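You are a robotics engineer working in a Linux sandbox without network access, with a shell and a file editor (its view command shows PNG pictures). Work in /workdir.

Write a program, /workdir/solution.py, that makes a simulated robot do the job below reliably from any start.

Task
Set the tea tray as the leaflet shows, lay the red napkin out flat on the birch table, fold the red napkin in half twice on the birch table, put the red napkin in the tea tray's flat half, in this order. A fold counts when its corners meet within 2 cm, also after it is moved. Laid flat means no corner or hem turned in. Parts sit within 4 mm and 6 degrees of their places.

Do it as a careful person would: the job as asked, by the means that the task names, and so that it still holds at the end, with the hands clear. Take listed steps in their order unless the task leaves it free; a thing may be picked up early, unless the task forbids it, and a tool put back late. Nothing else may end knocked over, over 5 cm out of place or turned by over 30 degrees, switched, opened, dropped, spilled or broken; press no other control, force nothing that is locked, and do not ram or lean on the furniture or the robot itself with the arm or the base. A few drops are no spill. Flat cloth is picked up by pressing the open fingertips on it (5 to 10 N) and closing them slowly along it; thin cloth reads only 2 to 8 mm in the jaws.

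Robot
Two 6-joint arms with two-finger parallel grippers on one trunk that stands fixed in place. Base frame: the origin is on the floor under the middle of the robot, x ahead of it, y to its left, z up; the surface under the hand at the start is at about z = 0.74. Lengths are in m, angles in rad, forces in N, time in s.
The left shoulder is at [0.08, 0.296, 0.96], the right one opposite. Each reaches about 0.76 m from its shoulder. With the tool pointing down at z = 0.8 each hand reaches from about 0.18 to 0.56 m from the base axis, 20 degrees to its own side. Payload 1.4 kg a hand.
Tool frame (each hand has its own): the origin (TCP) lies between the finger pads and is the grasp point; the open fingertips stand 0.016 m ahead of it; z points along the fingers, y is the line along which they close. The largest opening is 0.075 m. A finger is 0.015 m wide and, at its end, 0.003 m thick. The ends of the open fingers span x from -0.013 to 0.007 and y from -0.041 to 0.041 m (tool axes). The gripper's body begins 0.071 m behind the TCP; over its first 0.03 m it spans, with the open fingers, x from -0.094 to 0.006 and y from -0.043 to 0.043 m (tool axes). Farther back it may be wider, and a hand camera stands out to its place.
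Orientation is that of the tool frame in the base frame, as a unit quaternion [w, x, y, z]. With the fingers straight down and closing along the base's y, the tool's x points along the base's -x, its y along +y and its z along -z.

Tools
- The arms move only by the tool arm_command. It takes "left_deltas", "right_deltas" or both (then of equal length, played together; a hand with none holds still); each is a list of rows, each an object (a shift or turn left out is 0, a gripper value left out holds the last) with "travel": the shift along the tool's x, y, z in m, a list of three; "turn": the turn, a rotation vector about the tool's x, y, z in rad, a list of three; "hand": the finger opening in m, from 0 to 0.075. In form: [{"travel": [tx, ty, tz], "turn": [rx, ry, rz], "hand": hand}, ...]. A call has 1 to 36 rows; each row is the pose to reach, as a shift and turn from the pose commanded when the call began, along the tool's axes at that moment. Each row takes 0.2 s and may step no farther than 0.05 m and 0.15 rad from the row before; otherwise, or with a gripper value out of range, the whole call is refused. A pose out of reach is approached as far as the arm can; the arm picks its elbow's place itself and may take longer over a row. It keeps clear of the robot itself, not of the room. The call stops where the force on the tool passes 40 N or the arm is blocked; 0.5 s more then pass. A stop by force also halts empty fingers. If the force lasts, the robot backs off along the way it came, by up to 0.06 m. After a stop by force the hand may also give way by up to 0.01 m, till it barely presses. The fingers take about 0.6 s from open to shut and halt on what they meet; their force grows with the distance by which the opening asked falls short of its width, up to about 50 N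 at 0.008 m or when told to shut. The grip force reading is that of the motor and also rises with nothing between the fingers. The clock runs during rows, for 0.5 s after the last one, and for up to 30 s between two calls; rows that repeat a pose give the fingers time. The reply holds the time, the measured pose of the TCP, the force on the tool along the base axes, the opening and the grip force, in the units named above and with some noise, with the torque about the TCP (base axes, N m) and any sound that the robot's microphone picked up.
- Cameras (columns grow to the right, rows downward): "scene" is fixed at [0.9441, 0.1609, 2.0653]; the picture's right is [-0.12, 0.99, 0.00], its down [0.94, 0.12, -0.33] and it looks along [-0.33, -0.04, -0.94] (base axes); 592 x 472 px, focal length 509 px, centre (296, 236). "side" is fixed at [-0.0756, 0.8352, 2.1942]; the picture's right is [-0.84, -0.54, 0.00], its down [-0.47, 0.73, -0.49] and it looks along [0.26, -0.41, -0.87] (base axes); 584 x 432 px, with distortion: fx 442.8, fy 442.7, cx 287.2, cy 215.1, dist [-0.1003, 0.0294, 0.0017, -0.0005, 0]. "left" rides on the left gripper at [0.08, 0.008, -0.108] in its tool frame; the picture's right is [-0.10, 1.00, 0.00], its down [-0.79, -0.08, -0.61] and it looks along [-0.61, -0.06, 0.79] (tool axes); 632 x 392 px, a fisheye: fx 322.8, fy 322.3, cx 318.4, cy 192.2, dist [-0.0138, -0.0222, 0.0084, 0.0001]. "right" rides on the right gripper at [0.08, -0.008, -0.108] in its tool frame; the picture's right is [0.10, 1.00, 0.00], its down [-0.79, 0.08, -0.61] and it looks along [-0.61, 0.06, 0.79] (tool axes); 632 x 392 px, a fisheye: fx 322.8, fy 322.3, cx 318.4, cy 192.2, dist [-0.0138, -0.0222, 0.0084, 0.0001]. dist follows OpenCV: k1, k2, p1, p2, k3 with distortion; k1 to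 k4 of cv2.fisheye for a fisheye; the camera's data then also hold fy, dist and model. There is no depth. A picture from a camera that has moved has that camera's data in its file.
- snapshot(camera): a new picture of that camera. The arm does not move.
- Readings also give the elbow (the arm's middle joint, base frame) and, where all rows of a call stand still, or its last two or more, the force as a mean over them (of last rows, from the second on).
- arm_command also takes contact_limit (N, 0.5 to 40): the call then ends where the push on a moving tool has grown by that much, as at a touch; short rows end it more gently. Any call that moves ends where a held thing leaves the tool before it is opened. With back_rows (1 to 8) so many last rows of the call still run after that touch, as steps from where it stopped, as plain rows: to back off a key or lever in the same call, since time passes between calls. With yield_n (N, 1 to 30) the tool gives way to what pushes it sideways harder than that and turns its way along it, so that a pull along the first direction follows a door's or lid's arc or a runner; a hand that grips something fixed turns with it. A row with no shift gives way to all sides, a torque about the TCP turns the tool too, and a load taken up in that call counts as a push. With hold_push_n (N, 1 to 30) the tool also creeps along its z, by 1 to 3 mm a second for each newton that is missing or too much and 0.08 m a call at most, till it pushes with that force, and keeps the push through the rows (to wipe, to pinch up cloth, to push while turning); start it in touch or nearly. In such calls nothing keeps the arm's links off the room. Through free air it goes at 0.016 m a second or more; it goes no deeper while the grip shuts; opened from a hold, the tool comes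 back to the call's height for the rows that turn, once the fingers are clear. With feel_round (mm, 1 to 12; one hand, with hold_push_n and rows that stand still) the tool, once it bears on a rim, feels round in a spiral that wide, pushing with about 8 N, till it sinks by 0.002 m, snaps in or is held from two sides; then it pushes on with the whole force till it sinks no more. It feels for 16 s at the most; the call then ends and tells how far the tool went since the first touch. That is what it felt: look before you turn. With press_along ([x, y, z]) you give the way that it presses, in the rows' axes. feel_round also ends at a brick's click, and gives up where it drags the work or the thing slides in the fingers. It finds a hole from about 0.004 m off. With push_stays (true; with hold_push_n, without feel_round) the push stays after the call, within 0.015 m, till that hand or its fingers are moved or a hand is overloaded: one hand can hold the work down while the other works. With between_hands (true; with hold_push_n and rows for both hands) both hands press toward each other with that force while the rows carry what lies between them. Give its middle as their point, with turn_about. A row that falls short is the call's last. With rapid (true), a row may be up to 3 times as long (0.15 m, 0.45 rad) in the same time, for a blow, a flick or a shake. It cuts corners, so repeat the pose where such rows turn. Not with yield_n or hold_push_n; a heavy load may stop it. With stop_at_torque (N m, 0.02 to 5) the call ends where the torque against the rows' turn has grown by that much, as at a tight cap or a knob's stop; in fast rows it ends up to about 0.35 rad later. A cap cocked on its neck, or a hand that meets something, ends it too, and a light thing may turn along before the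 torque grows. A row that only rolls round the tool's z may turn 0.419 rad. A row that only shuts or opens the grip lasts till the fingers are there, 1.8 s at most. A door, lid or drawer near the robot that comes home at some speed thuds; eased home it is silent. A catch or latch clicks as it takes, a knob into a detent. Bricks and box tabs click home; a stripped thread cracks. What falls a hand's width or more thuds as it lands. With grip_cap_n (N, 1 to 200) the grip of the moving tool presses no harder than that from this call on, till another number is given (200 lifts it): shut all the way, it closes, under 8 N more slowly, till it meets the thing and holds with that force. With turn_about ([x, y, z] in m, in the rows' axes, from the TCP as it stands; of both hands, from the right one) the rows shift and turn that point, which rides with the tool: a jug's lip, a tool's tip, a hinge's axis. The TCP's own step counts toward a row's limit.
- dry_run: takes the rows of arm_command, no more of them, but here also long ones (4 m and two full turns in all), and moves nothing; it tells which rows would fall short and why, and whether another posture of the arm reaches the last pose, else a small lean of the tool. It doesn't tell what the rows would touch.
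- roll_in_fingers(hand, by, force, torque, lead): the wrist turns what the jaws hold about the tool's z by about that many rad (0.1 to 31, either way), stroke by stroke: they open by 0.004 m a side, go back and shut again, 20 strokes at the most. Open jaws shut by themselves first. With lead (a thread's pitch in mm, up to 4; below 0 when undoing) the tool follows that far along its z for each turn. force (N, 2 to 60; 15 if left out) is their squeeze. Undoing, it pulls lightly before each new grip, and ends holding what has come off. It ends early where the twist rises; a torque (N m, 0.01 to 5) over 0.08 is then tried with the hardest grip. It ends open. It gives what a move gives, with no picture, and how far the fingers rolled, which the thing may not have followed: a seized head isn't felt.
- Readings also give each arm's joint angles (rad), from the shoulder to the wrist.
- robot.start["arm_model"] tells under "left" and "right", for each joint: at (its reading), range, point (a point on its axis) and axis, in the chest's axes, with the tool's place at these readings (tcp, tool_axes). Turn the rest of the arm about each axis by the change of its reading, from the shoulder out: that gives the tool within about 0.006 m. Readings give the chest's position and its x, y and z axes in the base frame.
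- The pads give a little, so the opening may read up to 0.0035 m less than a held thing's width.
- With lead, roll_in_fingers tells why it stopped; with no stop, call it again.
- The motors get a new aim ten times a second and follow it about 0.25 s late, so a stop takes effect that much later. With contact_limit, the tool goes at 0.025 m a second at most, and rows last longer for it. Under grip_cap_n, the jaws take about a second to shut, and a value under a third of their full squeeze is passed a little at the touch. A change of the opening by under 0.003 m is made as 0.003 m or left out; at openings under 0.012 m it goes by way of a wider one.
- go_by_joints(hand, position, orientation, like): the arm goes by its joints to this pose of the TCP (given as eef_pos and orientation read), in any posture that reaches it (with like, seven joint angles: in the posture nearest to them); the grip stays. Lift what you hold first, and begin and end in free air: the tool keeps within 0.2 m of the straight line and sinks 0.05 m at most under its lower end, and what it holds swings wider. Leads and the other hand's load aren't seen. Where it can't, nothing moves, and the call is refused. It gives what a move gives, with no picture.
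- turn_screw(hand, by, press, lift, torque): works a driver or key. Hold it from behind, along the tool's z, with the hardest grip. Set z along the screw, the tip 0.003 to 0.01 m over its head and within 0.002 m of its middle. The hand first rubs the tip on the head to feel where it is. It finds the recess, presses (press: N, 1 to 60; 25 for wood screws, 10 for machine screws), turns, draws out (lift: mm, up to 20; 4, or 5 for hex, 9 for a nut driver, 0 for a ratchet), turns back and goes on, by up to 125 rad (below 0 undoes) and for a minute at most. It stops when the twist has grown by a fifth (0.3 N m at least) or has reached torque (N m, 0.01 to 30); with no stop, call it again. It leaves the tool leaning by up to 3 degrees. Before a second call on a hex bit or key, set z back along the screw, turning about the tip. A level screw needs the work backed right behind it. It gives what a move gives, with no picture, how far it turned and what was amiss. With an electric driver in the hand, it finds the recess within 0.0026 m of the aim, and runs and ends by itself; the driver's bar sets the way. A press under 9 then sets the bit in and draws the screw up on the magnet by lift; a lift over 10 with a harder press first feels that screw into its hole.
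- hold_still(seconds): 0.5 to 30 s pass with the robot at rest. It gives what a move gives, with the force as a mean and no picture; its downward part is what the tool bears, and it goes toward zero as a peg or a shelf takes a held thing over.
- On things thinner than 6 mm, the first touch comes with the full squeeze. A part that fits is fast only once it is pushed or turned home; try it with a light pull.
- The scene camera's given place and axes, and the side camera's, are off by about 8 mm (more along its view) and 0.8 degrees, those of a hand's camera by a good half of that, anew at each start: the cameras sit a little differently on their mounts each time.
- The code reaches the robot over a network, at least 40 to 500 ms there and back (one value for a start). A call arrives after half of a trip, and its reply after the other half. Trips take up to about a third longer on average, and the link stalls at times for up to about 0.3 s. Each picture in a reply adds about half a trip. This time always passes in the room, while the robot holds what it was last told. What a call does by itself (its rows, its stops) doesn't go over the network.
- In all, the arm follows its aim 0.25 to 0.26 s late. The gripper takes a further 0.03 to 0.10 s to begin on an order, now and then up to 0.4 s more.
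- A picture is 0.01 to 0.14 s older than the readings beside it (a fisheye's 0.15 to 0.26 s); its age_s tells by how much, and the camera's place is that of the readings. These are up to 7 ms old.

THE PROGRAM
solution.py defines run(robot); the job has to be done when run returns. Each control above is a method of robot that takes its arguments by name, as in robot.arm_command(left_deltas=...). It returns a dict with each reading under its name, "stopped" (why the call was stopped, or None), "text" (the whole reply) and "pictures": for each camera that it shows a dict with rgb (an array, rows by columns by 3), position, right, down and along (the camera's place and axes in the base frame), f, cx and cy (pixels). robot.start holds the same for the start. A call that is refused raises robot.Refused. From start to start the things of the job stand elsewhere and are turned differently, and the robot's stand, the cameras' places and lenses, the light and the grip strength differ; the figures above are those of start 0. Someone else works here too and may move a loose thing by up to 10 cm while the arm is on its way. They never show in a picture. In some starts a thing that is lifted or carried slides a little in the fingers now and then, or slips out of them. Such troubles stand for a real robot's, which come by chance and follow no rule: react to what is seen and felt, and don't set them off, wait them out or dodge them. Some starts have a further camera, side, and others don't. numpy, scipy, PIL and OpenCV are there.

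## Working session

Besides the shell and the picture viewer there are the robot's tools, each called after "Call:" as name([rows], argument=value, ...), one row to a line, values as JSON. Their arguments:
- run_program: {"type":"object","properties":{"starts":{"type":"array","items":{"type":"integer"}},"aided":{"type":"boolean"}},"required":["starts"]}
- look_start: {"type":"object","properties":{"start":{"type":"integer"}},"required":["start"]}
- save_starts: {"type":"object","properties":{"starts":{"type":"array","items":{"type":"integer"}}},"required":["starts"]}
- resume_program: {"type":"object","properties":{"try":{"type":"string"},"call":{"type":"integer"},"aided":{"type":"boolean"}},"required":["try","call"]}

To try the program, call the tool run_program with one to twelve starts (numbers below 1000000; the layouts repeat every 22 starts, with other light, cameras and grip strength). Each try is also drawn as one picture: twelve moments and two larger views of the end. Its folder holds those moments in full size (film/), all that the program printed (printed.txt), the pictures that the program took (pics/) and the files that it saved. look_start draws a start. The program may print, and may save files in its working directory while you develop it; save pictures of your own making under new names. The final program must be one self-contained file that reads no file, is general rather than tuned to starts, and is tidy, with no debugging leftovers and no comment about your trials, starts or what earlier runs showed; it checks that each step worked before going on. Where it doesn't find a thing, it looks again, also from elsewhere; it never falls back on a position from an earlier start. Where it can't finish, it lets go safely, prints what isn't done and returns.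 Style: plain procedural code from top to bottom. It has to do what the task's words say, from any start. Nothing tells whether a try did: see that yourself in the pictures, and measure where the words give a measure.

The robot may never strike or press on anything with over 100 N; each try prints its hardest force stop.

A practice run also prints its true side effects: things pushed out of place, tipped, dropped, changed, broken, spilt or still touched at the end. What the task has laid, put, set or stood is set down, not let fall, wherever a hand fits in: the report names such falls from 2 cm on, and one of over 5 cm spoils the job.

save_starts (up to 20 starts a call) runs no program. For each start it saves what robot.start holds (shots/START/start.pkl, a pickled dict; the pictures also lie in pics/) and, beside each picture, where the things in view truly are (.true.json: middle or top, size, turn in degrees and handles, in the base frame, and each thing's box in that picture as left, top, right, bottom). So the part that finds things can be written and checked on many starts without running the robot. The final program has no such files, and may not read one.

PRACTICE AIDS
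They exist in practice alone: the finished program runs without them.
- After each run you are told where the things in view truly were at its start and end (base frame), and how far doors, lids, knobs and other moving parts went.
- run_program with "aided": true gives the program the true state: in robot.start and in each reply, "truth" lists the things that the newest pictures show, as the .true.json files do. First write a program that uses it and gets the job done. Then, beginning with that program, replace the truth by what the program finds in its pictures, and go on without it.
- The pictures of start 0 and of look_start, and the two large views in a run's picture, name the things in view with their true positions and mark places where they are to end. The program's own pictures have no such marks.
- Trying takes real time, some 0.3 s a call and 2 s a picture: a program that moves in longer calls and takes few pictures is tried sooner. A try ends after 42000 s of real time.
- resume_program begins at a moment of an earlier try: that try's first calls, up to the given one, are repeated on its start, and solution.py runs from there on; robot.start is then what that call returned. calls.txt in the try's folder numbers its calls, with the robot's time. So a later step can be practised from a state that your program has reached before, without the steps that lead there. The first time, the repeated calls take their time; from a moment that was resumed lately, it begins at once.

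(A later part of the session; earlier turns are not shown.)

```bash
cd /workdir && cat src/z_run.py && cat build.py && cat src_dev.py
```

```text
# ---------------------------------------------------------------- the job

STEPS = ("set the tea tray", "lay the napkin flat", "fold it in half", "fold it in half again", "put it in the tray")


def is_folded(outline, folds, short, long, bent):
    """Whether an outline is that of the napkin after so many folds: four sides, none too `short`, `long` or `bent`."""
    corners = four_corners(outline)
    spare = np.sort(np.linalg.norm(sides_of(corners), axis=1)) - np.array([0.5, 0.5, 1 / folds, 1 / folds]) * SIDE
    return -short < spare.min() and spare.max() < long and np.abs(beyond(corners, outline)).max() < bent


def is_in_tray(w, outline):
    ahead, aside = turned(outline - w["places"]["tray"][:2], -w["places"]["tray"][2]).T
    return max(np.abs(ahead).max() - TRAY_INSIDE[0], aside.max() - INSERT_EDGE, -aside.min() - TRAY_INSIDE[1]) < 0.012


def open_again(w, red, outline):
    """Undo folds that came out badly, by the top layer on the side away from the last crease."""
    area, corners, tips = area_of(outline) / SIDE ** 2, four_corners(outline), tips_of(outline)
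    crease = creased_side(w, outline)
    if 0.42 < area < 0.65 and lay_by_best_hem(w, red, outline, [(1, tips[crease - 2], tips[crease - 1])], 0.02):
        return
    if area < 0.65:
        closed = closed_corner(w, corners)
        shake_out(w, red, corners[closed - 2] + 0.05 * unit(corners[closed] - corners[closed - 2]))


def fold_once(w):
    """Lay the napkin flat and fold it in half. Returns its map and its outline."""
    for leeway in np.linspace(1, 1.6, 5):
        w["steps done"] = 1
        red, outline = lay_flat(w)
        w["steps done"] = 2
        if first_fold(w, red, outline):
            red, outline = see_folded(w)
            tell(w, "fold1", outline)  #DBG
            if is_folded(outline, 1, 0.0125 * leeway, 0.012 * leeway, 0.014 * leeway):
                w["steps done"] = 3
                return red, outline
            print("BAD first fold")  #DBG
            open_again(w, red, outline)
    raise RuntimeError("the napkin could not be folded in half")


def fold_twice(w):
    """Lay the napkin flat and fold it in half twice."""
    for _ in range(3):
        (red, outline), inset = fold_once(w), 0.011
        for _ in range(4):
            inset += 0.004 * second_fold(w, red, outline, inset)
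            red, outline = see_folded(w)
            tell(w, "fold2", outline)  #DBG
            if not is_folded(outline, 1, 0.04, 0.02, 0.02):
                break
        if is_folded(outline, 2, 0.025, 0.02, 0.016):
            w["steps done"] = 4
            return
        print("BAD second fold")  #DBG
        open_again(w, red, outline)
    raise RuntimeError("the napkin could not be folded a second time")


def check_tray(w):
    """Look at the tray again, and at the uppermost parts in it."""
    place, share = search_tray(take(w, w["fixed"][0]), w["places"]["tray"])
    print("  tray", place - w["places"]["tray"], share)  #DBG
    if share > 0.5 and np.linalg.norm(place - w["places"]["tray"]) > 0.015:
        move_tray(w, place)
    covered = [part.get("on") for part in PARTS.values()]
    doubtful = [name for name in PARTS if name not in covered]
    for target in calibration_poses(w)["left"][4:]:
        if doubtful and travel(w, "left", target):
            view, parts = look(w, "left"), w["parts"]
            doubtful = [name for name in doubtful if not see_seated(dict(w, parts=dict(parts)), view, name)]
    park(w)
    if doubtful:
        print("Not done: the " + " and the ".join(doubtful) + " no longer seem to sit right in the tray.")


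def put_in_tray(w):
    red, outline = see_folded(w)
    for _ in range(4):
        draw_into_tray(w, red, outline)
        red, outline = see_folded(w)
        tell(w, "tray", outline)  #DBG
        if not is_folded(outline, 2, 0.06, 0.04, 0.03):
            raise RuntimeError("the napkin came unfolded on its way to the tray")
        if is_in_tray(w, outline):
            return
    raise RuntimeError("the napkin could not be brought into the tray's flat half")


def empty_hands(w):
    """Set down whatever the hands hold, and take them out of the way."""
    settle(w)
    for hand in HANDS:
        if hand in w["held"]:
            put_aside(w, hand)
        elif has_cloth(w, hand):
            here = aim(w, hand)
            move(w, hand, shifted(here, (TABLE_Z + 0.02 - tip_of(here)[2]) * UP), speed=0.05, contact_limit=8)
            withdraw(w, [hand])
    park(w)


def run(robot):
    w = make_world(robot)
    try:
        set_tray(w, calibrate(w))
        fold_twice(w)
        check_tray(w)
        put_in_tray(w)
    except Exception as trouble:
        traceback.print_exc(file=sys.stdout)  #DBG
        print(f"Stopped: {trouble}. Not done: {', '.join(STEPS[w['steps done']:])}.")
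        try:
            empty_hands(w)
        except robot.Refused as refusal:
            print(f"The hands could not be taken out of the way: {refusal}")
#!/usr/bin/env python3
import sys,glob
final='--final' in sys.argv; extra=[a for a in sys.argv[1:] if not a.startswith('--')]
s=''.join(open(f).read() for f in sorted(glob.glob('src/*.py')))
if final: s=''.join(l for l in s.splitlines(True) if not l.rstrip().endswith('#DBG')).rstrip()+'\n'
else:
    open('lib.py','w').write(s+'\ndef run(robot): pass\n'*('def run(' not in s)+open('src_dev.py').read())
    s+=''.join(open(f).read() for f in extra)+open('src_dev.py').read()
compile(s,'solution.py','exec')
if '--lib' not in sys.argv: open('solution.py','w').write(s)

# ---- dev wrapper
import pickle, sys, os, traceback, time
np.set_printoptions(precision=4,suppress=True,linewidth=170)
class Logged:
    def __init__(s,robot): s.r=robot; s.start=robot.start; s.Refused=robot.Refused; s.log=[('start',{},dict(robot.start))]; s.truth={}; s.states={}; s.note(robot.start); s.t=0
    def note(s,r):
        for t in r.get('truth') or []: s.truth[t['name']]=t
        s.t=r.get('t',getattr(s,'t',0))
    def __getattr__(s,name):
        def call(**kw):
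            r=getattr(s.r,name)(**kw); s.log.append((name,kw,r)); s.note(r)
            x=[l[:230] for l in r['text'].split('\n') if not l.startswith(('left_','right_','chest','t:','left joints allow','right joints allow','taken','stops so far','head pan'))]
            if x: print('  !!',len(s.log)-1,r.get('t'),x[0][:32]+' (contact)' if 'changed by as much as was asked' in x[0] else x)
            return r
        return call
def checkpoint(w,tag):
    pickle.dump({k:v for k,v in w.items() if k!='robot'},open(f'w_{tag}.pkl','wb')); print('CHECKPOINT',tag,'call',len(w['robot'].log)-1,'t',w['robot'].t)
def remember(w):
    if hasattr(w['robot'],'states'): w['robot'].states[len(w['robot'].log)]=pickle.dumps({k:v for k,v in w.items() if k not in('robot','reading')})
def restore(robot,path):
    w=pickle.load(open(path,'rb')); w['robot']=robot; return w
def truth(w,name):
    t=getattr(w['robot'],'truth',{}).get(name)
    return t and ((t['centre'],t['tilt']) if name in PARTS else t)
def tcorners(w):
    T=w['robot'].truth; tb=T['birch table']['top']
    return apply(on_table(w['places']['table'])@inverse(on_table(np.r_[tb[:2],0])),T['red napkin']['own_corners'])
def shot(w,tag,cams=('scene',)):
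    remember(w)
    for c in cams: take(w,c)
    t=w['robot'].truth.get('red napkin')
    if not t: print('SHOT',len(w['robot'].log)-len(cams),tag,'t',round(w['robot'].t)); return
    c=np.array(t['own_corners']); I=lambda x: np.round(np.array(x)*1000).astype(int).tolist()
    print('SHOT',len(w['robot'].log)-len(cams),tag,'t',round(w['robot'].t),'open',t['lies_open'],'top',I(t['top_z']-.74),'sides',I(np.linalg.norm(c-np.roll(c,-1,0),axis=1)),'diag',I(np.linalg.norm(c[:2]-c[2:],axis=1)),'z',I(c[:,2]-.74),'w',I([opening(w,'left')*10,opening(w,'right')*10]))
def describe(routes):
    return {h[0]:[tuple(int(x) for x in np.round([(bearing(r[i][:2,1])-np.pi/2)/DEG,np.arccos(-r[i][2,2])/DEG])) for i in (0,-1)] for h,r in routes.items()}
def resumed(robot,path):
    w=restore(robot,path); w['reading']=robot.hold_still(seconds=.5); settle(w); return w
def run_number(): return int(os.getcwd().split('/')[-1].split('_')[0])
def start_number(): return int(os.getcwd().split('start')[-1].split('_')[0])
def gaps(w):
    if 'red napkin' not in w['robot'].truth: return ''
    c=tcorners(w); return ' '.join(f'{i}{j}:{int(np.linalg.norm(c[i]-c[j])*1000)}' for i in range(4) for j in range(i))
def tell(w,tag,o):
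    c=four_corners(o); shot(w,tag,w['fixed'][:1]); print(tag.upper(),gaps(w),np.round(np.linalg.norm(sides_of(c),axis=1)*1000),round(np.abs(beyond(c,o)).max()*1000),round(area_of(o)/SIDE**2,3)); checkpoint(w,tag+'_%d'%(len(w['robot'].log)-1))
_run=run
def run(robot):
    out=sys.stdout; sys.stdout=open('dbg.txt','w',buffering=1); robot=Logged(robot)
    try: _run(robot)
    except Exception: traceback.print_exc(file=sys.stdout); print('CRASH',traceback.format_exc()[-300:],file=out)
    finally:
        for e in robot.log:
            for p in (e[2].get('pictures') or {}).values():
                if isinstance(p.get('rgb'),np.ndarray): p['jpg']=None
        pickle.dump(robot.log,open('log.pkl','wb')); pickle.dump(robot.states,open('states.pkl','wb')); sys.stdout=out
```

```bash
cd /workdir && cat src/e_cloth.py src/h_fold.py
```

```text
# ---------------------------------------------------------------- seeing the napkin

CELL = 0.002                               # of the map on which the napkin is drawn, and between points of its outline
SIDE = 0.31                                # of the napkin


def map_axes(w):
    table = w["places"]["table"]
    return table[0] + np.arange(-0.48, 0.3, CELL), table[1] + np.arange(-0.68, 0.4, CELL)


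def red_map(w, view, level=0.002):
    """A map of the table from a picture: 1 where it shows the napkin, -1 where something else, 0 where nothing."""
    tint = top_view(view, tints(w, view), *map_axes(w), level)
    shows = top_view(view, view["free"], *map_axes(w), level) > 0.99
    (xs, ys), (x, y, z) = map_axes(w), view["pose"][:3, 3]
    shows &= np.hypot(xs[:, None] - x, ys - y) < 2.5 * (z - TABLE_Z)
    shows &= (np.abs(xs - w["places"]["table"][0]) < TABLE[0] + 0.02)[:, None] & (ys > w["places"]["table"][1] - TABLE[1] - 0.02)
    return shows * np.where((tint[..., 0] > 0.14) & (tint.sum(-1) > 0.32), 1, -1).astype(np.float32)


def smoothed(ring_of_points, reach):
    weights = np.hanning(2 * reach + 3)[1:-1]
    return sum(np.roll(ring_of_points, by - reach, 0) * weight for by, weight in enumerate(weights / weights.sum()))


def evenly_spaced(points):
    along = np.r_[0, np.cumsum(np.linalg.norm(np.diff(points, axis=0), axis=1))]
    return np.transpose([np.interp(np.arange(0, along[-1], CELL), along, values) for values in points.T])


def napkin_outline(w, red):
    """Evenly spaced points round the largest red patch of a map, anticlockwise."""
    patches = cv2.morphologyEx(np.uint8(red > 0), cv2.MORPH_OPEN, np.ones((2, 2), np.uint8), anchor=(0, 0))
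    patches = np.roll(patches, (1, 1), (0, 1))
    cells = max(cv2.findContours(patches, cv2.RETR_EXTERNAL, cv2.CHAIN_APPROX_NONE)[0], key=cv2.contourArea)[:, 0]
    xs, ys = map_axes(w)
    return evenly_spaced(smoothed(np.c_[xs[cells[:, 1]], ys[cells[:, 0]]], 2))


def cross(a, b):
    return a[..., 0] * b[..., 1] - a[..., 1] * b[..., 0]


def bearing(v):
    return np.arctan2(v[..., 1], v[..., 0])


def toward(angle):
    return np.stack([np.cos(angle), np.sin(angle)], -1)


def wrapped(angle, period=2 * np.pi):
    return (angle + period / 2) % period - period / 2


def area_of(outline):
    return cross(outline, np.roll(outline, -1, 0)).sum() / 2


def corner_marks(outline):
    """How much each point of an outline looks like a corner of the napkin (0 to 1), and the way inward from it."""
    marks = 1
    for reach, angle, leeway in ((7, 100, 30), (14, 95, 28), (24, 92, 30)):
        ahead, behind = (unit(np.roll(outline, by, 0) - outline) for by in (-reach, reach))
        inside = (bearing(behind) - bearing(ahead)) % (2 * np.pi)
        marks = marks / (1 + ((inside / DEG - angle) / leeway) ** 2)
    return marks, bearing(ahead) + inside / 2


def likely_corners(outline):
    """The indices of an outline's most corner-like points."""
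    marks = corner_marks(outline)[0]
    return np.flatnonzero((marks >= np.max([np.roll(marks, by) for by in range(-12, 13)], 0)) & (marks > 0.02))


def likely_hems(outline):
    """Pairs of likely corners with a whole hem between them, anticlockwise, as (mark, first, second); the best first."""
    marks, hems = corner_marks(outline)[0], []
    for first in likely_corners(outline):
        for second in likely_corners(outline):
            hem = np.roll(outline, -first, 0)[:(second - first) % len(outline) + 1]
            length, span = len(hem) * CELL, np.linalg.norm(hem[-1] - hem[0])
            if 0.55 * SIDE < length < 1.15 * SIDE:
                notches = np.maximum(-wrapped(np.diff(bearing(np.diff(hem[::8], axis=0)))), 0).sum()
                doubt = ((length - 0.97 * SIDE) / 0.08) ** 2 + ((length - span) / 0.1) ** 2 + (notches / 0.7) ** 2
                doubt += 4 * (length < SIDE - 0.025 and area_of(outline) > 0.8 * SIDE ** 2)
                hems.append((np.sqrt(marks[first] * marks[second]) / (1 + doubt), first, second))
    return sorted(hems, reverse=True)


def turned(points, angle):
    return np.asarray(points) @ rot(angle * UP)[:2, :2].T


def sides_of(corners):
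    return np.roll(corners, -1, 0) - corners


def beyond(corners, points):
    """How far points lie outside a polygon whose corners run anticlockwise (below 0: inside)."""
    return cross(points[:, None] - corners, unit(sides_of(corners))).max(1)


def four_corners(outline):
    """The corners of the four straight sides that fit an outline best, anticlockwise."""
    corners = cv2.boxPoints(cv2.minAreaRect(np.float32(outline))).astype(float)
    corners = corners[::int(np.sign(area_of(corners)))]

    def misfit(x):
        return np.r_[beyond(x.reshape(4, 2), outline), 0.1 * (x - corners.ravel())]

    return least_squares(misfit, corners.ravel(), loss="cauchy", f_scale=0.002).x.reshape(4, 2)


def tips_of(outline):
    """The indices of a four-cornered outline's corners, anticlockwise."""
    corners = four_corners(outline)
    ways = unit(sides_of(corners))
    return (outline @ (np.roll(ways, 1, 0) - ways).T).argmax(0)


def side_middles(outline):
    """The middles of a four-cornered outline's sides, anticlockwise."""
    tips = tips_of(outline)
    return outline[(tips + (np.roll(tips, -1) - tips) % len(outline) // 2) % len(outline)]


def hems_of(outline):
    """A napkin's outline as edges to look for in pictures."""
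    along = np.c_[unit(np.roll(outline, -2, 0) - np.roll(outline, 2, 0)), 0 * outline[:, 0]]
    return outline_of(np.c_[outline, 0 * outline[:, 0] + TABLE_Z + 0.002], along, np.cross(along, UP), (0, 0.7, 0.3))[::3]


def shows_napkin(red):
    """Whether a map holds a red patch that is large enough to be the napkin."""
    areas = cv2.connectedComponentsWithStats(np.uint8(red > 0))[2][1:, cv2.CC_STAT_AREA]
    return areas.max(initial=0) * CELL ** 2 > 0.08 * SIDE ** 2


def see_napkin(w):
    """The map of the napkin and its outline, seen with the hands out of the way, or else by their cameras."""
    park(w)
    red = red_map(w, take(w, w["fixed"][0]))
    if not shows_napkin(red):
        for hand, targets in calibration_poses(w).items():
            for target in targets:
                travel(w, hand, target)
                red = np.sign(2 * red_map(w, look(w, hand)) + red)
            park(w, [hand])
    if not shows_napkin(red):
        raise RuntimeError("the napkin is nowhere to be seen on the table")
    return red, napkin_outline(w, red)


# ---------------------------------------------------------------- folding

BITE = 0.018                               # a pleat reaches this far up between the fingers
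HANG = SIDE / 2 - BITE                     # how far the hems hang below the fingertips
RIDGE = 0.061                              # for the second fold, the first crease's middle is lifted this high
DRAG = 0.013                               # and drawn this far away from the hems;
RIDGE_INSET = 0.039                        # the ridge is taken this far from them,
RIDGE_OPENING = 0.045                      # from this opening,
RIDGE_SLOPE = 18 * DEG                     # where it falls by this much
RIDGE_BITE = 0.038                         # and reaches this far up between the fingers
TWO_LAYERS = 0.0017                        # a pleat of two layers reads thicker than this,
WHOLE_RIDGE = (0.0023, 0.006)              # and their ridge between these
SPREAD = 0.006                             # the hands part by this much to keep the ridge taut


def lifted_to(far):
    """Steps that lift cloth by its crease till it hangs free, and carry it to `far` from where it is to end."""
    high = HANG + 0.035
    return [(0, 0, 0.4 * high), (0, 0, 0.8 * high)] + [(share, share * far, high) for share in (0.25, 0.5, 0.75, 1)]


def first_fold_places(w):
    """Ways to lay the first fold: the crease is drawn toward the robot's left, and some way on so that no hem stays
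    rolled under. Each is (worth, the crease's middle, the direction across it, steps)."""
    descent = np.array([(1, 1, 1), (1, 0.76, 0.84), (1, 0.5, 0.58), (1, 0.25, 0.28), (1, 0.09, 0.06), (1, 0, 0)])
    places = []
    for ahead, aside, across in grid((0.08, 0.02), (0.09, 0.03), (15 * DEG, 15 * DEG)) + (0.16, -0.25, -60 * DEG):
        middle = table_spot(w, ahead, aside)
        things, edges = free_room(w, rim_of(middle + 0.04 * toward(across), across, (SIDE / 4 + 0.04, SIDE / 2)))
        if things > 0.005 and edges > -0.07:
            line = {"left": middle - (SIDE / 4 - 0.011) * toward(across),
                    "right": middle + (SIDE / 4 - RIDGE_INSET) * toward(across)}
            _, _, marks, faults = ridge_grips(w, line)
            worth = 1.5 * np.max(np.where(marks > 0, marks, -1) - faults)
            worth += 0.5 * aside - 5 * max(0, 0.025 - things) - 3 * max(0, 0.01 - edges)
            places += [(worth + 6 * far, middle - (SIDE / 4 - BITE) * toward(across), across,
                        lifted_to(far) + list(descent * (1, far, HANG))) for far in (0.2, 0.24)]
    return places


def crease_frame(middle, across, level=0.0, tip_over=0.0):
    """The frame of a held crease: x across it, y along it to the left hand; `tip_over` points the fingers back."""
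    return pose(np.r_[middle, TABLE_Z + level], rot(across * UP) @ rot((0, tip_over, 0)))


def frame_of(line):
    return crease_frame((line["left"] + line["right"]) / 2, bearing(line["left"] - line["right"]) - np.pi / 2)


def ridge_grips(w, line):
    """Each hand's ways to take the second crease, leaning away from the other; the right one then swings to bring the
    ridge level. Returns the poses that take it, those that hold it (in its frame), and each pair's mark and fault."""
    reach, taking, holding, faults = np.linalg.norm(line["left"] - line["right"]) / 2, {}, {}, []
    for hand, side, shares, spread in (("left", 1, [0], 0), ("right", -1, [1, 0.5, 0], SPREAD)):
        ways = [(lean * DEG, share, flip) for lean in (20, 25, 30, 35, 40, 44, 48) for share in shares for flip in (1, -1)]
        before, holding[hand] = (np.array([fingertips((0, side * (reach + held * spread)), -side * flip * np.pi / 2,
                                                      flip * (lean - held * share * RIDGE_SLOPE), -TABLE_Z)
                                           for lean, share, flip in ways]) for held in (0, 1))
        taking[hand] = frame_of(line) @ before
        faults.append([0.5 * abs(lean - 40 * DEG) + shares[0] - share for lean, share, _ in ways])
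    marks = [np.minimum.outer(*(pose_marks(w, hand, taking[hand]) for hand in HANDS)), apart_marks(w, taking),
             apart_marks(w, {hand: frame_of(line) @ holding[hand] for hand in HANDS})]
    return taking, holding, np.min(marks, 0), np.add.outer(*faults)


def second_fold_ways(w, first):
    """Ways to carry the second crease from its `first` frame: it is drawn up over the table's near edge, which sweeps
    all four layers back. Each is a worth and the frames on the way."""
    ways, start = [], bearing(first[:2, 0])
    for ahead, aside, across in grid((0.03, 0.015), (0.06, 0.03), (15 * DEG, 15 * DEG)) + (0.15, -0.24, 15 * DEG):
        crease = table_spot(w, ahead, aside)
        things, edges = free_room(w, rim_of(crease - (SIDE / 4 - BITE) * toward(across), across, (SIDE / 4, SIDE / 4)))
        behind = min(0.045 + SIDE / 4 * np.sin(across), table_spot(w, 0, aside)[0] - PLATE[0] - 0.022)
        far = (ahead + behind) / np.cos(across)
        if things > 0.01 and behind > 0.02 + SIDE / 4 * np.sin(across):
            worth = 2 * aside - across - 10 * max(0, 0.005 - edges) - 5 * max(0, 0.04 - things)
            corner = crease + 0.03 * toward(across + np.pi / 2)
            worth += np.clip(taking_mark(w, {"left": corner}, across + 135 * DEG), -1, 0.4)
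            steps = lifted_to(far) + [(1, far, HANG - 0.03), (1, far / 2 + 0.01, HANG / 2), (1, 0.02, 0.028), (1, 0, 0.008)]
            for hanging, lying in np.array([(10, 10), (25, 10), (40, 10), (25, 25), (40, 25), (-5, -5)]) * DEG:
                frames = [crease_frame(first[:2, 3] + share * (crease - first[:2, 3]) - back * toward(across),
                                       start + share * wrapped(across - start), up,
                                       share * lying + back / far * (hanging - lying)) for share, back, up in steps]
                ways.append((worth - 0.5 * abs(lying - 10 * DEG) - 0.2 * abs(hanging - lying), np.array(frames)))
    return sorted(ways, key=lambda way: -way[0])


def middle_line(middles, first, inset):
    """The hands' spots on the line from the middle of a side to the middle of the opposite one."""
    left, right = middles[first], middles[first - 2]
    along = unit(left - right)
    return {"left": left - inset[0] * along, "right": right + inset[1] * along}


def trail_of(route):
    """The direction in which cloth trails at the end of a route."""
    return unit(tip_of(route[-2])[:2] - tip_of(route[-1])[:2])


def lay_crease(w, routes, lag):
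    """Lay a held crease down with both halves trailing, and let go."""
    carry(w, routes, 0.1, lag)
    w["trail"] = trail_of(routes["left"])
    shot(w, "laid", HANDS)  #DBG
    let_down(w, HANDS, w["trail"])


def plan_first_fold(w, middles):
    """The best way to fold the napkin by two of its hems' middles, twisting it only if need be: a mark and the routes."""
    places, best = first_fold_places(w), (0, None)
    for stiffness, askew, first in product((12, 3), (0, -8 * DEG, 8 * DEG), range(4)):
        spots = middle_line(middles, first, (0.018, 0.018))
        along, fault = spots["left"] - spots["right"], 2 * abs(askew) + (stiffness < 12)
        closing, reach = bearing(along) - np.pi / 2, np.linalg.norm(along) / 2
        choices = [(worth - fault, crease_spots(middle, across, reach), {hand: across for hand in HANDS},
                    wrapped(across - closing), toward(across), tipped(across, 35 * DEG), steps)
                   for worth, middle, across, steps in places if worth - fault + 1 > best[0]]
        plan = plan_carry(w, spots, {"left": closing + askew, "right": closing}, choices, (30, 30, stiffness, 2))
        best = max(best, plan, key=lambda plan: plan[0])
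    return best


def make_handy(w, red, outline):
    """Slide and turn the flat napkin to where it is easiest to fold."""
    middle, square = table_spot(w, SIDE / 2 + 0.012, MIDDLE + 0.03), toward(np.arange(4) * np.pi / 2) * SIDE / 2
    angle = max(w["places"]["table"][2] + np.array([0, 8, 16]) * DEG,
                key=lambda angle: plan_first_fold(w, middle + turned(square, angle))[0])
    shift_napkin(w, red, outline, middle, wrapped(angle - bearing(sides_of(four_corners(outline))[0]), np.pi / 2))


def first_fold(w, red, outline):
    """Fold the flat napkin by the middles of two opposite hems. True if it was lifted."""
    for _ in range(3):
        mark, routes = plan_first_fold(w, side_middles(outline))
        print("  fold", round(mark, 2), routes and describe(routes))  #DBG
        if routes:
            taken = take_cloth(w, red, routes, 8, smooth=True)
            if taken:
                lay_crease(w, routes, 0.012)
            return taken
        make_handy(w, red, outline)
        red, outline = see_napkin(w)
        if not is_flat(outline, True):
            break
    return False


def see_folded(w):
    """The map of the folded napkin and its outline, with a corner that hangs over the table's near edge filled in."""
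    red, outline = see_napkin(w)
    seen = outline[table_coords(w, outline)[:, 0] > 0.006]
    corners = four_corners(seen)
    corners = np.roll(corners, -table_coords(w, corners)[:, 0].argmin(), 0)
    if table_coords(w, corners[0])[0] < -0.008:
        corners[0] = corners[1] + corners[3] - corners[2]
        whole = evenly_spaced(corners[[0, 1, 2, 3, 0]])
        points = np.vstack([seen, whole[table_coords(w, whole)[:, 0] <= 0.006]])
        outline = evenly_spaced(points[np.argsort(bearing(points - points.mean(0)))])
    return red, outline


def creased_side(w, outline):
    """Which side of the folded napkin is the crease that the hands last held."""
    middles = side_middles(outline)
    return np.argmin(unit(middles - middles.mean(0)) @ w["trail"])


def plan_second_fold(w, line):
    """The best way to take the second crease at the hands' spots and to lay it down: a mark and the routes."""
    (taking, holding, grip_marks, faults), best = ridge_grips(w, line), (-np.inf, None)
    for worth, frames in second_fold_ways(w, frame_of(line)):
        if worth + 0.5 <= best[0]:
            break
        poses = {hand: frames @ holding[hand][:, None] for hand in HANDS}
        poses["right"][:, :-2, 2, 3] -= RIDGE_BITE - BITE
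        poses["right"][:, -2:, :2, 3] -= (RIDGE_BITE - BITE) * unit(frames[-1, :2, 0])
        marks = [pose_marks(w, hand, poses[hand].reshape(-1, 4, 4)).reshape(-1, len(frames)).min(1) for hand in HANDS]
        marks = np.minimum(np.minimum.outer(*marks), grip_marks)
        worths = worth + np.where(marks > 0, np.minimum(marks, 0.5), -np.inf) - faults
        picks = np.unravel_index(worths.argmax(), worths.shape)
        routes = {hand: [taking[hand][pick], *poses[hand][pick]] for hand, pick in zip(HANDS, picks)}
        if worths.max() > best[0] and route_mark(w, routes) > 0:
            best = (worths.max(), routes)
    return best


def regrip(w, hand, by):
    """Loosen the fingers round a standing pleat, move them along it and shut them again."""
    set_grip(w, hand, 0.014)
    move(w, hand, shifted(aim(w, hand), by), speed=0.03, rest=1)
    for _ in range(2):
        set_grip(w, hand, 0, 1)
    print("  regrip", opening(w, hand))  #DBG


def take_ridge(w, left, right):
    """Lift the crease with the left hand and close the right one on the ridge; if it doesn't hold both layers, draw the
    ridge up farther and try again. `left` and `right` are the hands' poses on the flat cloth."""
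    along = unit(tip_of(right) - tip_of(left))
    for more in (0, 0.012, 0.024):
        drag = DRAG + more
        move(w, "left", shifted(left, (RIDGE + more / 3) * UP + (0.008 - drag) * along), speed=0.05, rest=2)
        shot(w, "ridge", ["right"])  #DBG
        ridge = shifted(right, 0.007 * UP - (0.008 + drag) * along)
        move(w, "right", shifted(ridge, 0.03 * UP + 0.01 * along), shifted(ridge, 0.004 * UP), speed=0.05)
        settle(w, ["right"])
        move(w, "right", ridge, speed=0.03, rest=2)
        for width in (0.022, 0.01, 0, 0):
            play(w, {"right": [ridge]}, {"right": width})
        shot(w, "took", ["right"])  #DBG
        if WHOLE_RIDGE[0] < opening(w, "right") < WHOLE_RIDGE[1] or more > 0.02:
            return
        set_grip(w, "right", RIDGE_OPENING, 4)
        move(w, "right", shifted(ridge, 0.04 * UP + 0.02 * along), speed=0.05)


def second_fold(w, red, outline, inset):
    """Fold the halved napkin across. Fingers pressed on its open side would take up the top layer only, so the left
    hand lifts the middle of the crease, `inset` from it, and the right one takes the ridge that this raises in both layers.

    True if the left hand closed on nothing.
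    """
    line = middle_line(side_middles(outline), creased_side(w, outline), (inset, RIDGE_INSET))
    mark, routes = plan_second_fold(w, line)
    print("  fold", round(mark, 2), routes and describe(routes))  #DBG
    targets = routes and hover(w, {hand: route[0] for hand, route in routes.items()}, red, PINCH, True)
    if not targets:
        return False
    left, right = (targets[hand] for hand in HANDS)
    along = unit(tip_of(right) - tip_of(left))
    move(w, "right", shifted(right, 0.06 * UP + 0.03 * along), speed=0.08, grip=RIDGE_OPENING)
    pinch(w, {"left": left}, 9)
    for _ in range(2):
        if has_cloth(w, "left") and opening(w, "left") < TWO_LAYERS:
            regrip(w, "left", -0.007 * along - 0.001 * UP)
            left = shifted(left, -0.007 * along)
    if not has_cloth(w, "left"):
        withdraw(w, HANDS)
        return True
    take_ridge(w, left, right)
    spare = apart(left, targets["left"])[0]
    routes["left"] = [shifted(frame, spare * unit(tip_of(frame) - tip_of(other))) for frame, other in zip(*routes.values())]
    lay_crease(w, routes, 0)
    return False


# ---------------------------------------------------------------- putting the napkin in the tray

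CORNER_INSET = 0.014                       # the folded napkin is taken this far from its closed corner
INTO_TRAY = [(0, 0, 0.035), (0.3, 0.08, 0.07), (1, 0.27, 0.07), (1, 0.2, 0.07), (1, 0.1, 0.05), (1, 0.03, 0.02), (1, 0, 0)]


def tray_places(w, inward):
    """Ways to draw the folded napkin by its closed corner over the tray's near right corner into the flat half."""
    tray = w["places"]["tray"]
    trail, places = tray[2] - 135 * DEG, []
    for margin in (0.024, 0.031, 0.038):
        corner = apply(on_table(tray), (TRAY_INSIDE[0] - margin, INSERT_EDGE - margin, 0))[:2]
        for tilt in np.array([0, 15, 30]) * DEG:
            places.append((-20 * margin - 0.3 * tilt, {"left": corner + CORNER_INSET * toward(trail)},
                           {"left": trail + np.pi / 2}, wrapped(trail - inward), toward(trail),
                           tipped(trail + np.pi / 2, tilt), INTO_TRAY))
    return places


def closed_corner(w, corners):
    """Which corner of the twice folded napkin is the middle of the cloth."""
    return np.argmin(unit(corners - corners.mean(0)) @ turned(w["trail"], np.pi / 4))


def plan_to_tray(w, corner, inward):
    return plan_carry(w, {"left": corner + CORNER_INSET * toward(inward)}, {"left": inward + np.pi / 2},
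                      tray_places(w, inward), (8, 8, 3, 0.05), TRAY_FLOOR + 0.005)


def draw_into_tray(w, red, outline):
    """Squeeze the folded napkin's closed corner, which holds all four layers, and draw it into the tray."""
    corners = four_corners(outline)
    closed = closed_corner(w, corners)
    mark, routes = plan_to_tray(w, corners[closed], bearing(corners[closed - 2] - corners[closed]))
    print("  to tray", round(mark, 2), routes and describe(routes))  #DBG
    if routes and take_cloth(w, red, routes, 5, OPEN, True):
        shot(w, "taken", ["left"])  #DBG
        carry(w, routes, 0.08)
        shot(w, "laid", ["left"])  #DBG
        withdraw(w, ["left"], 0.035)
```

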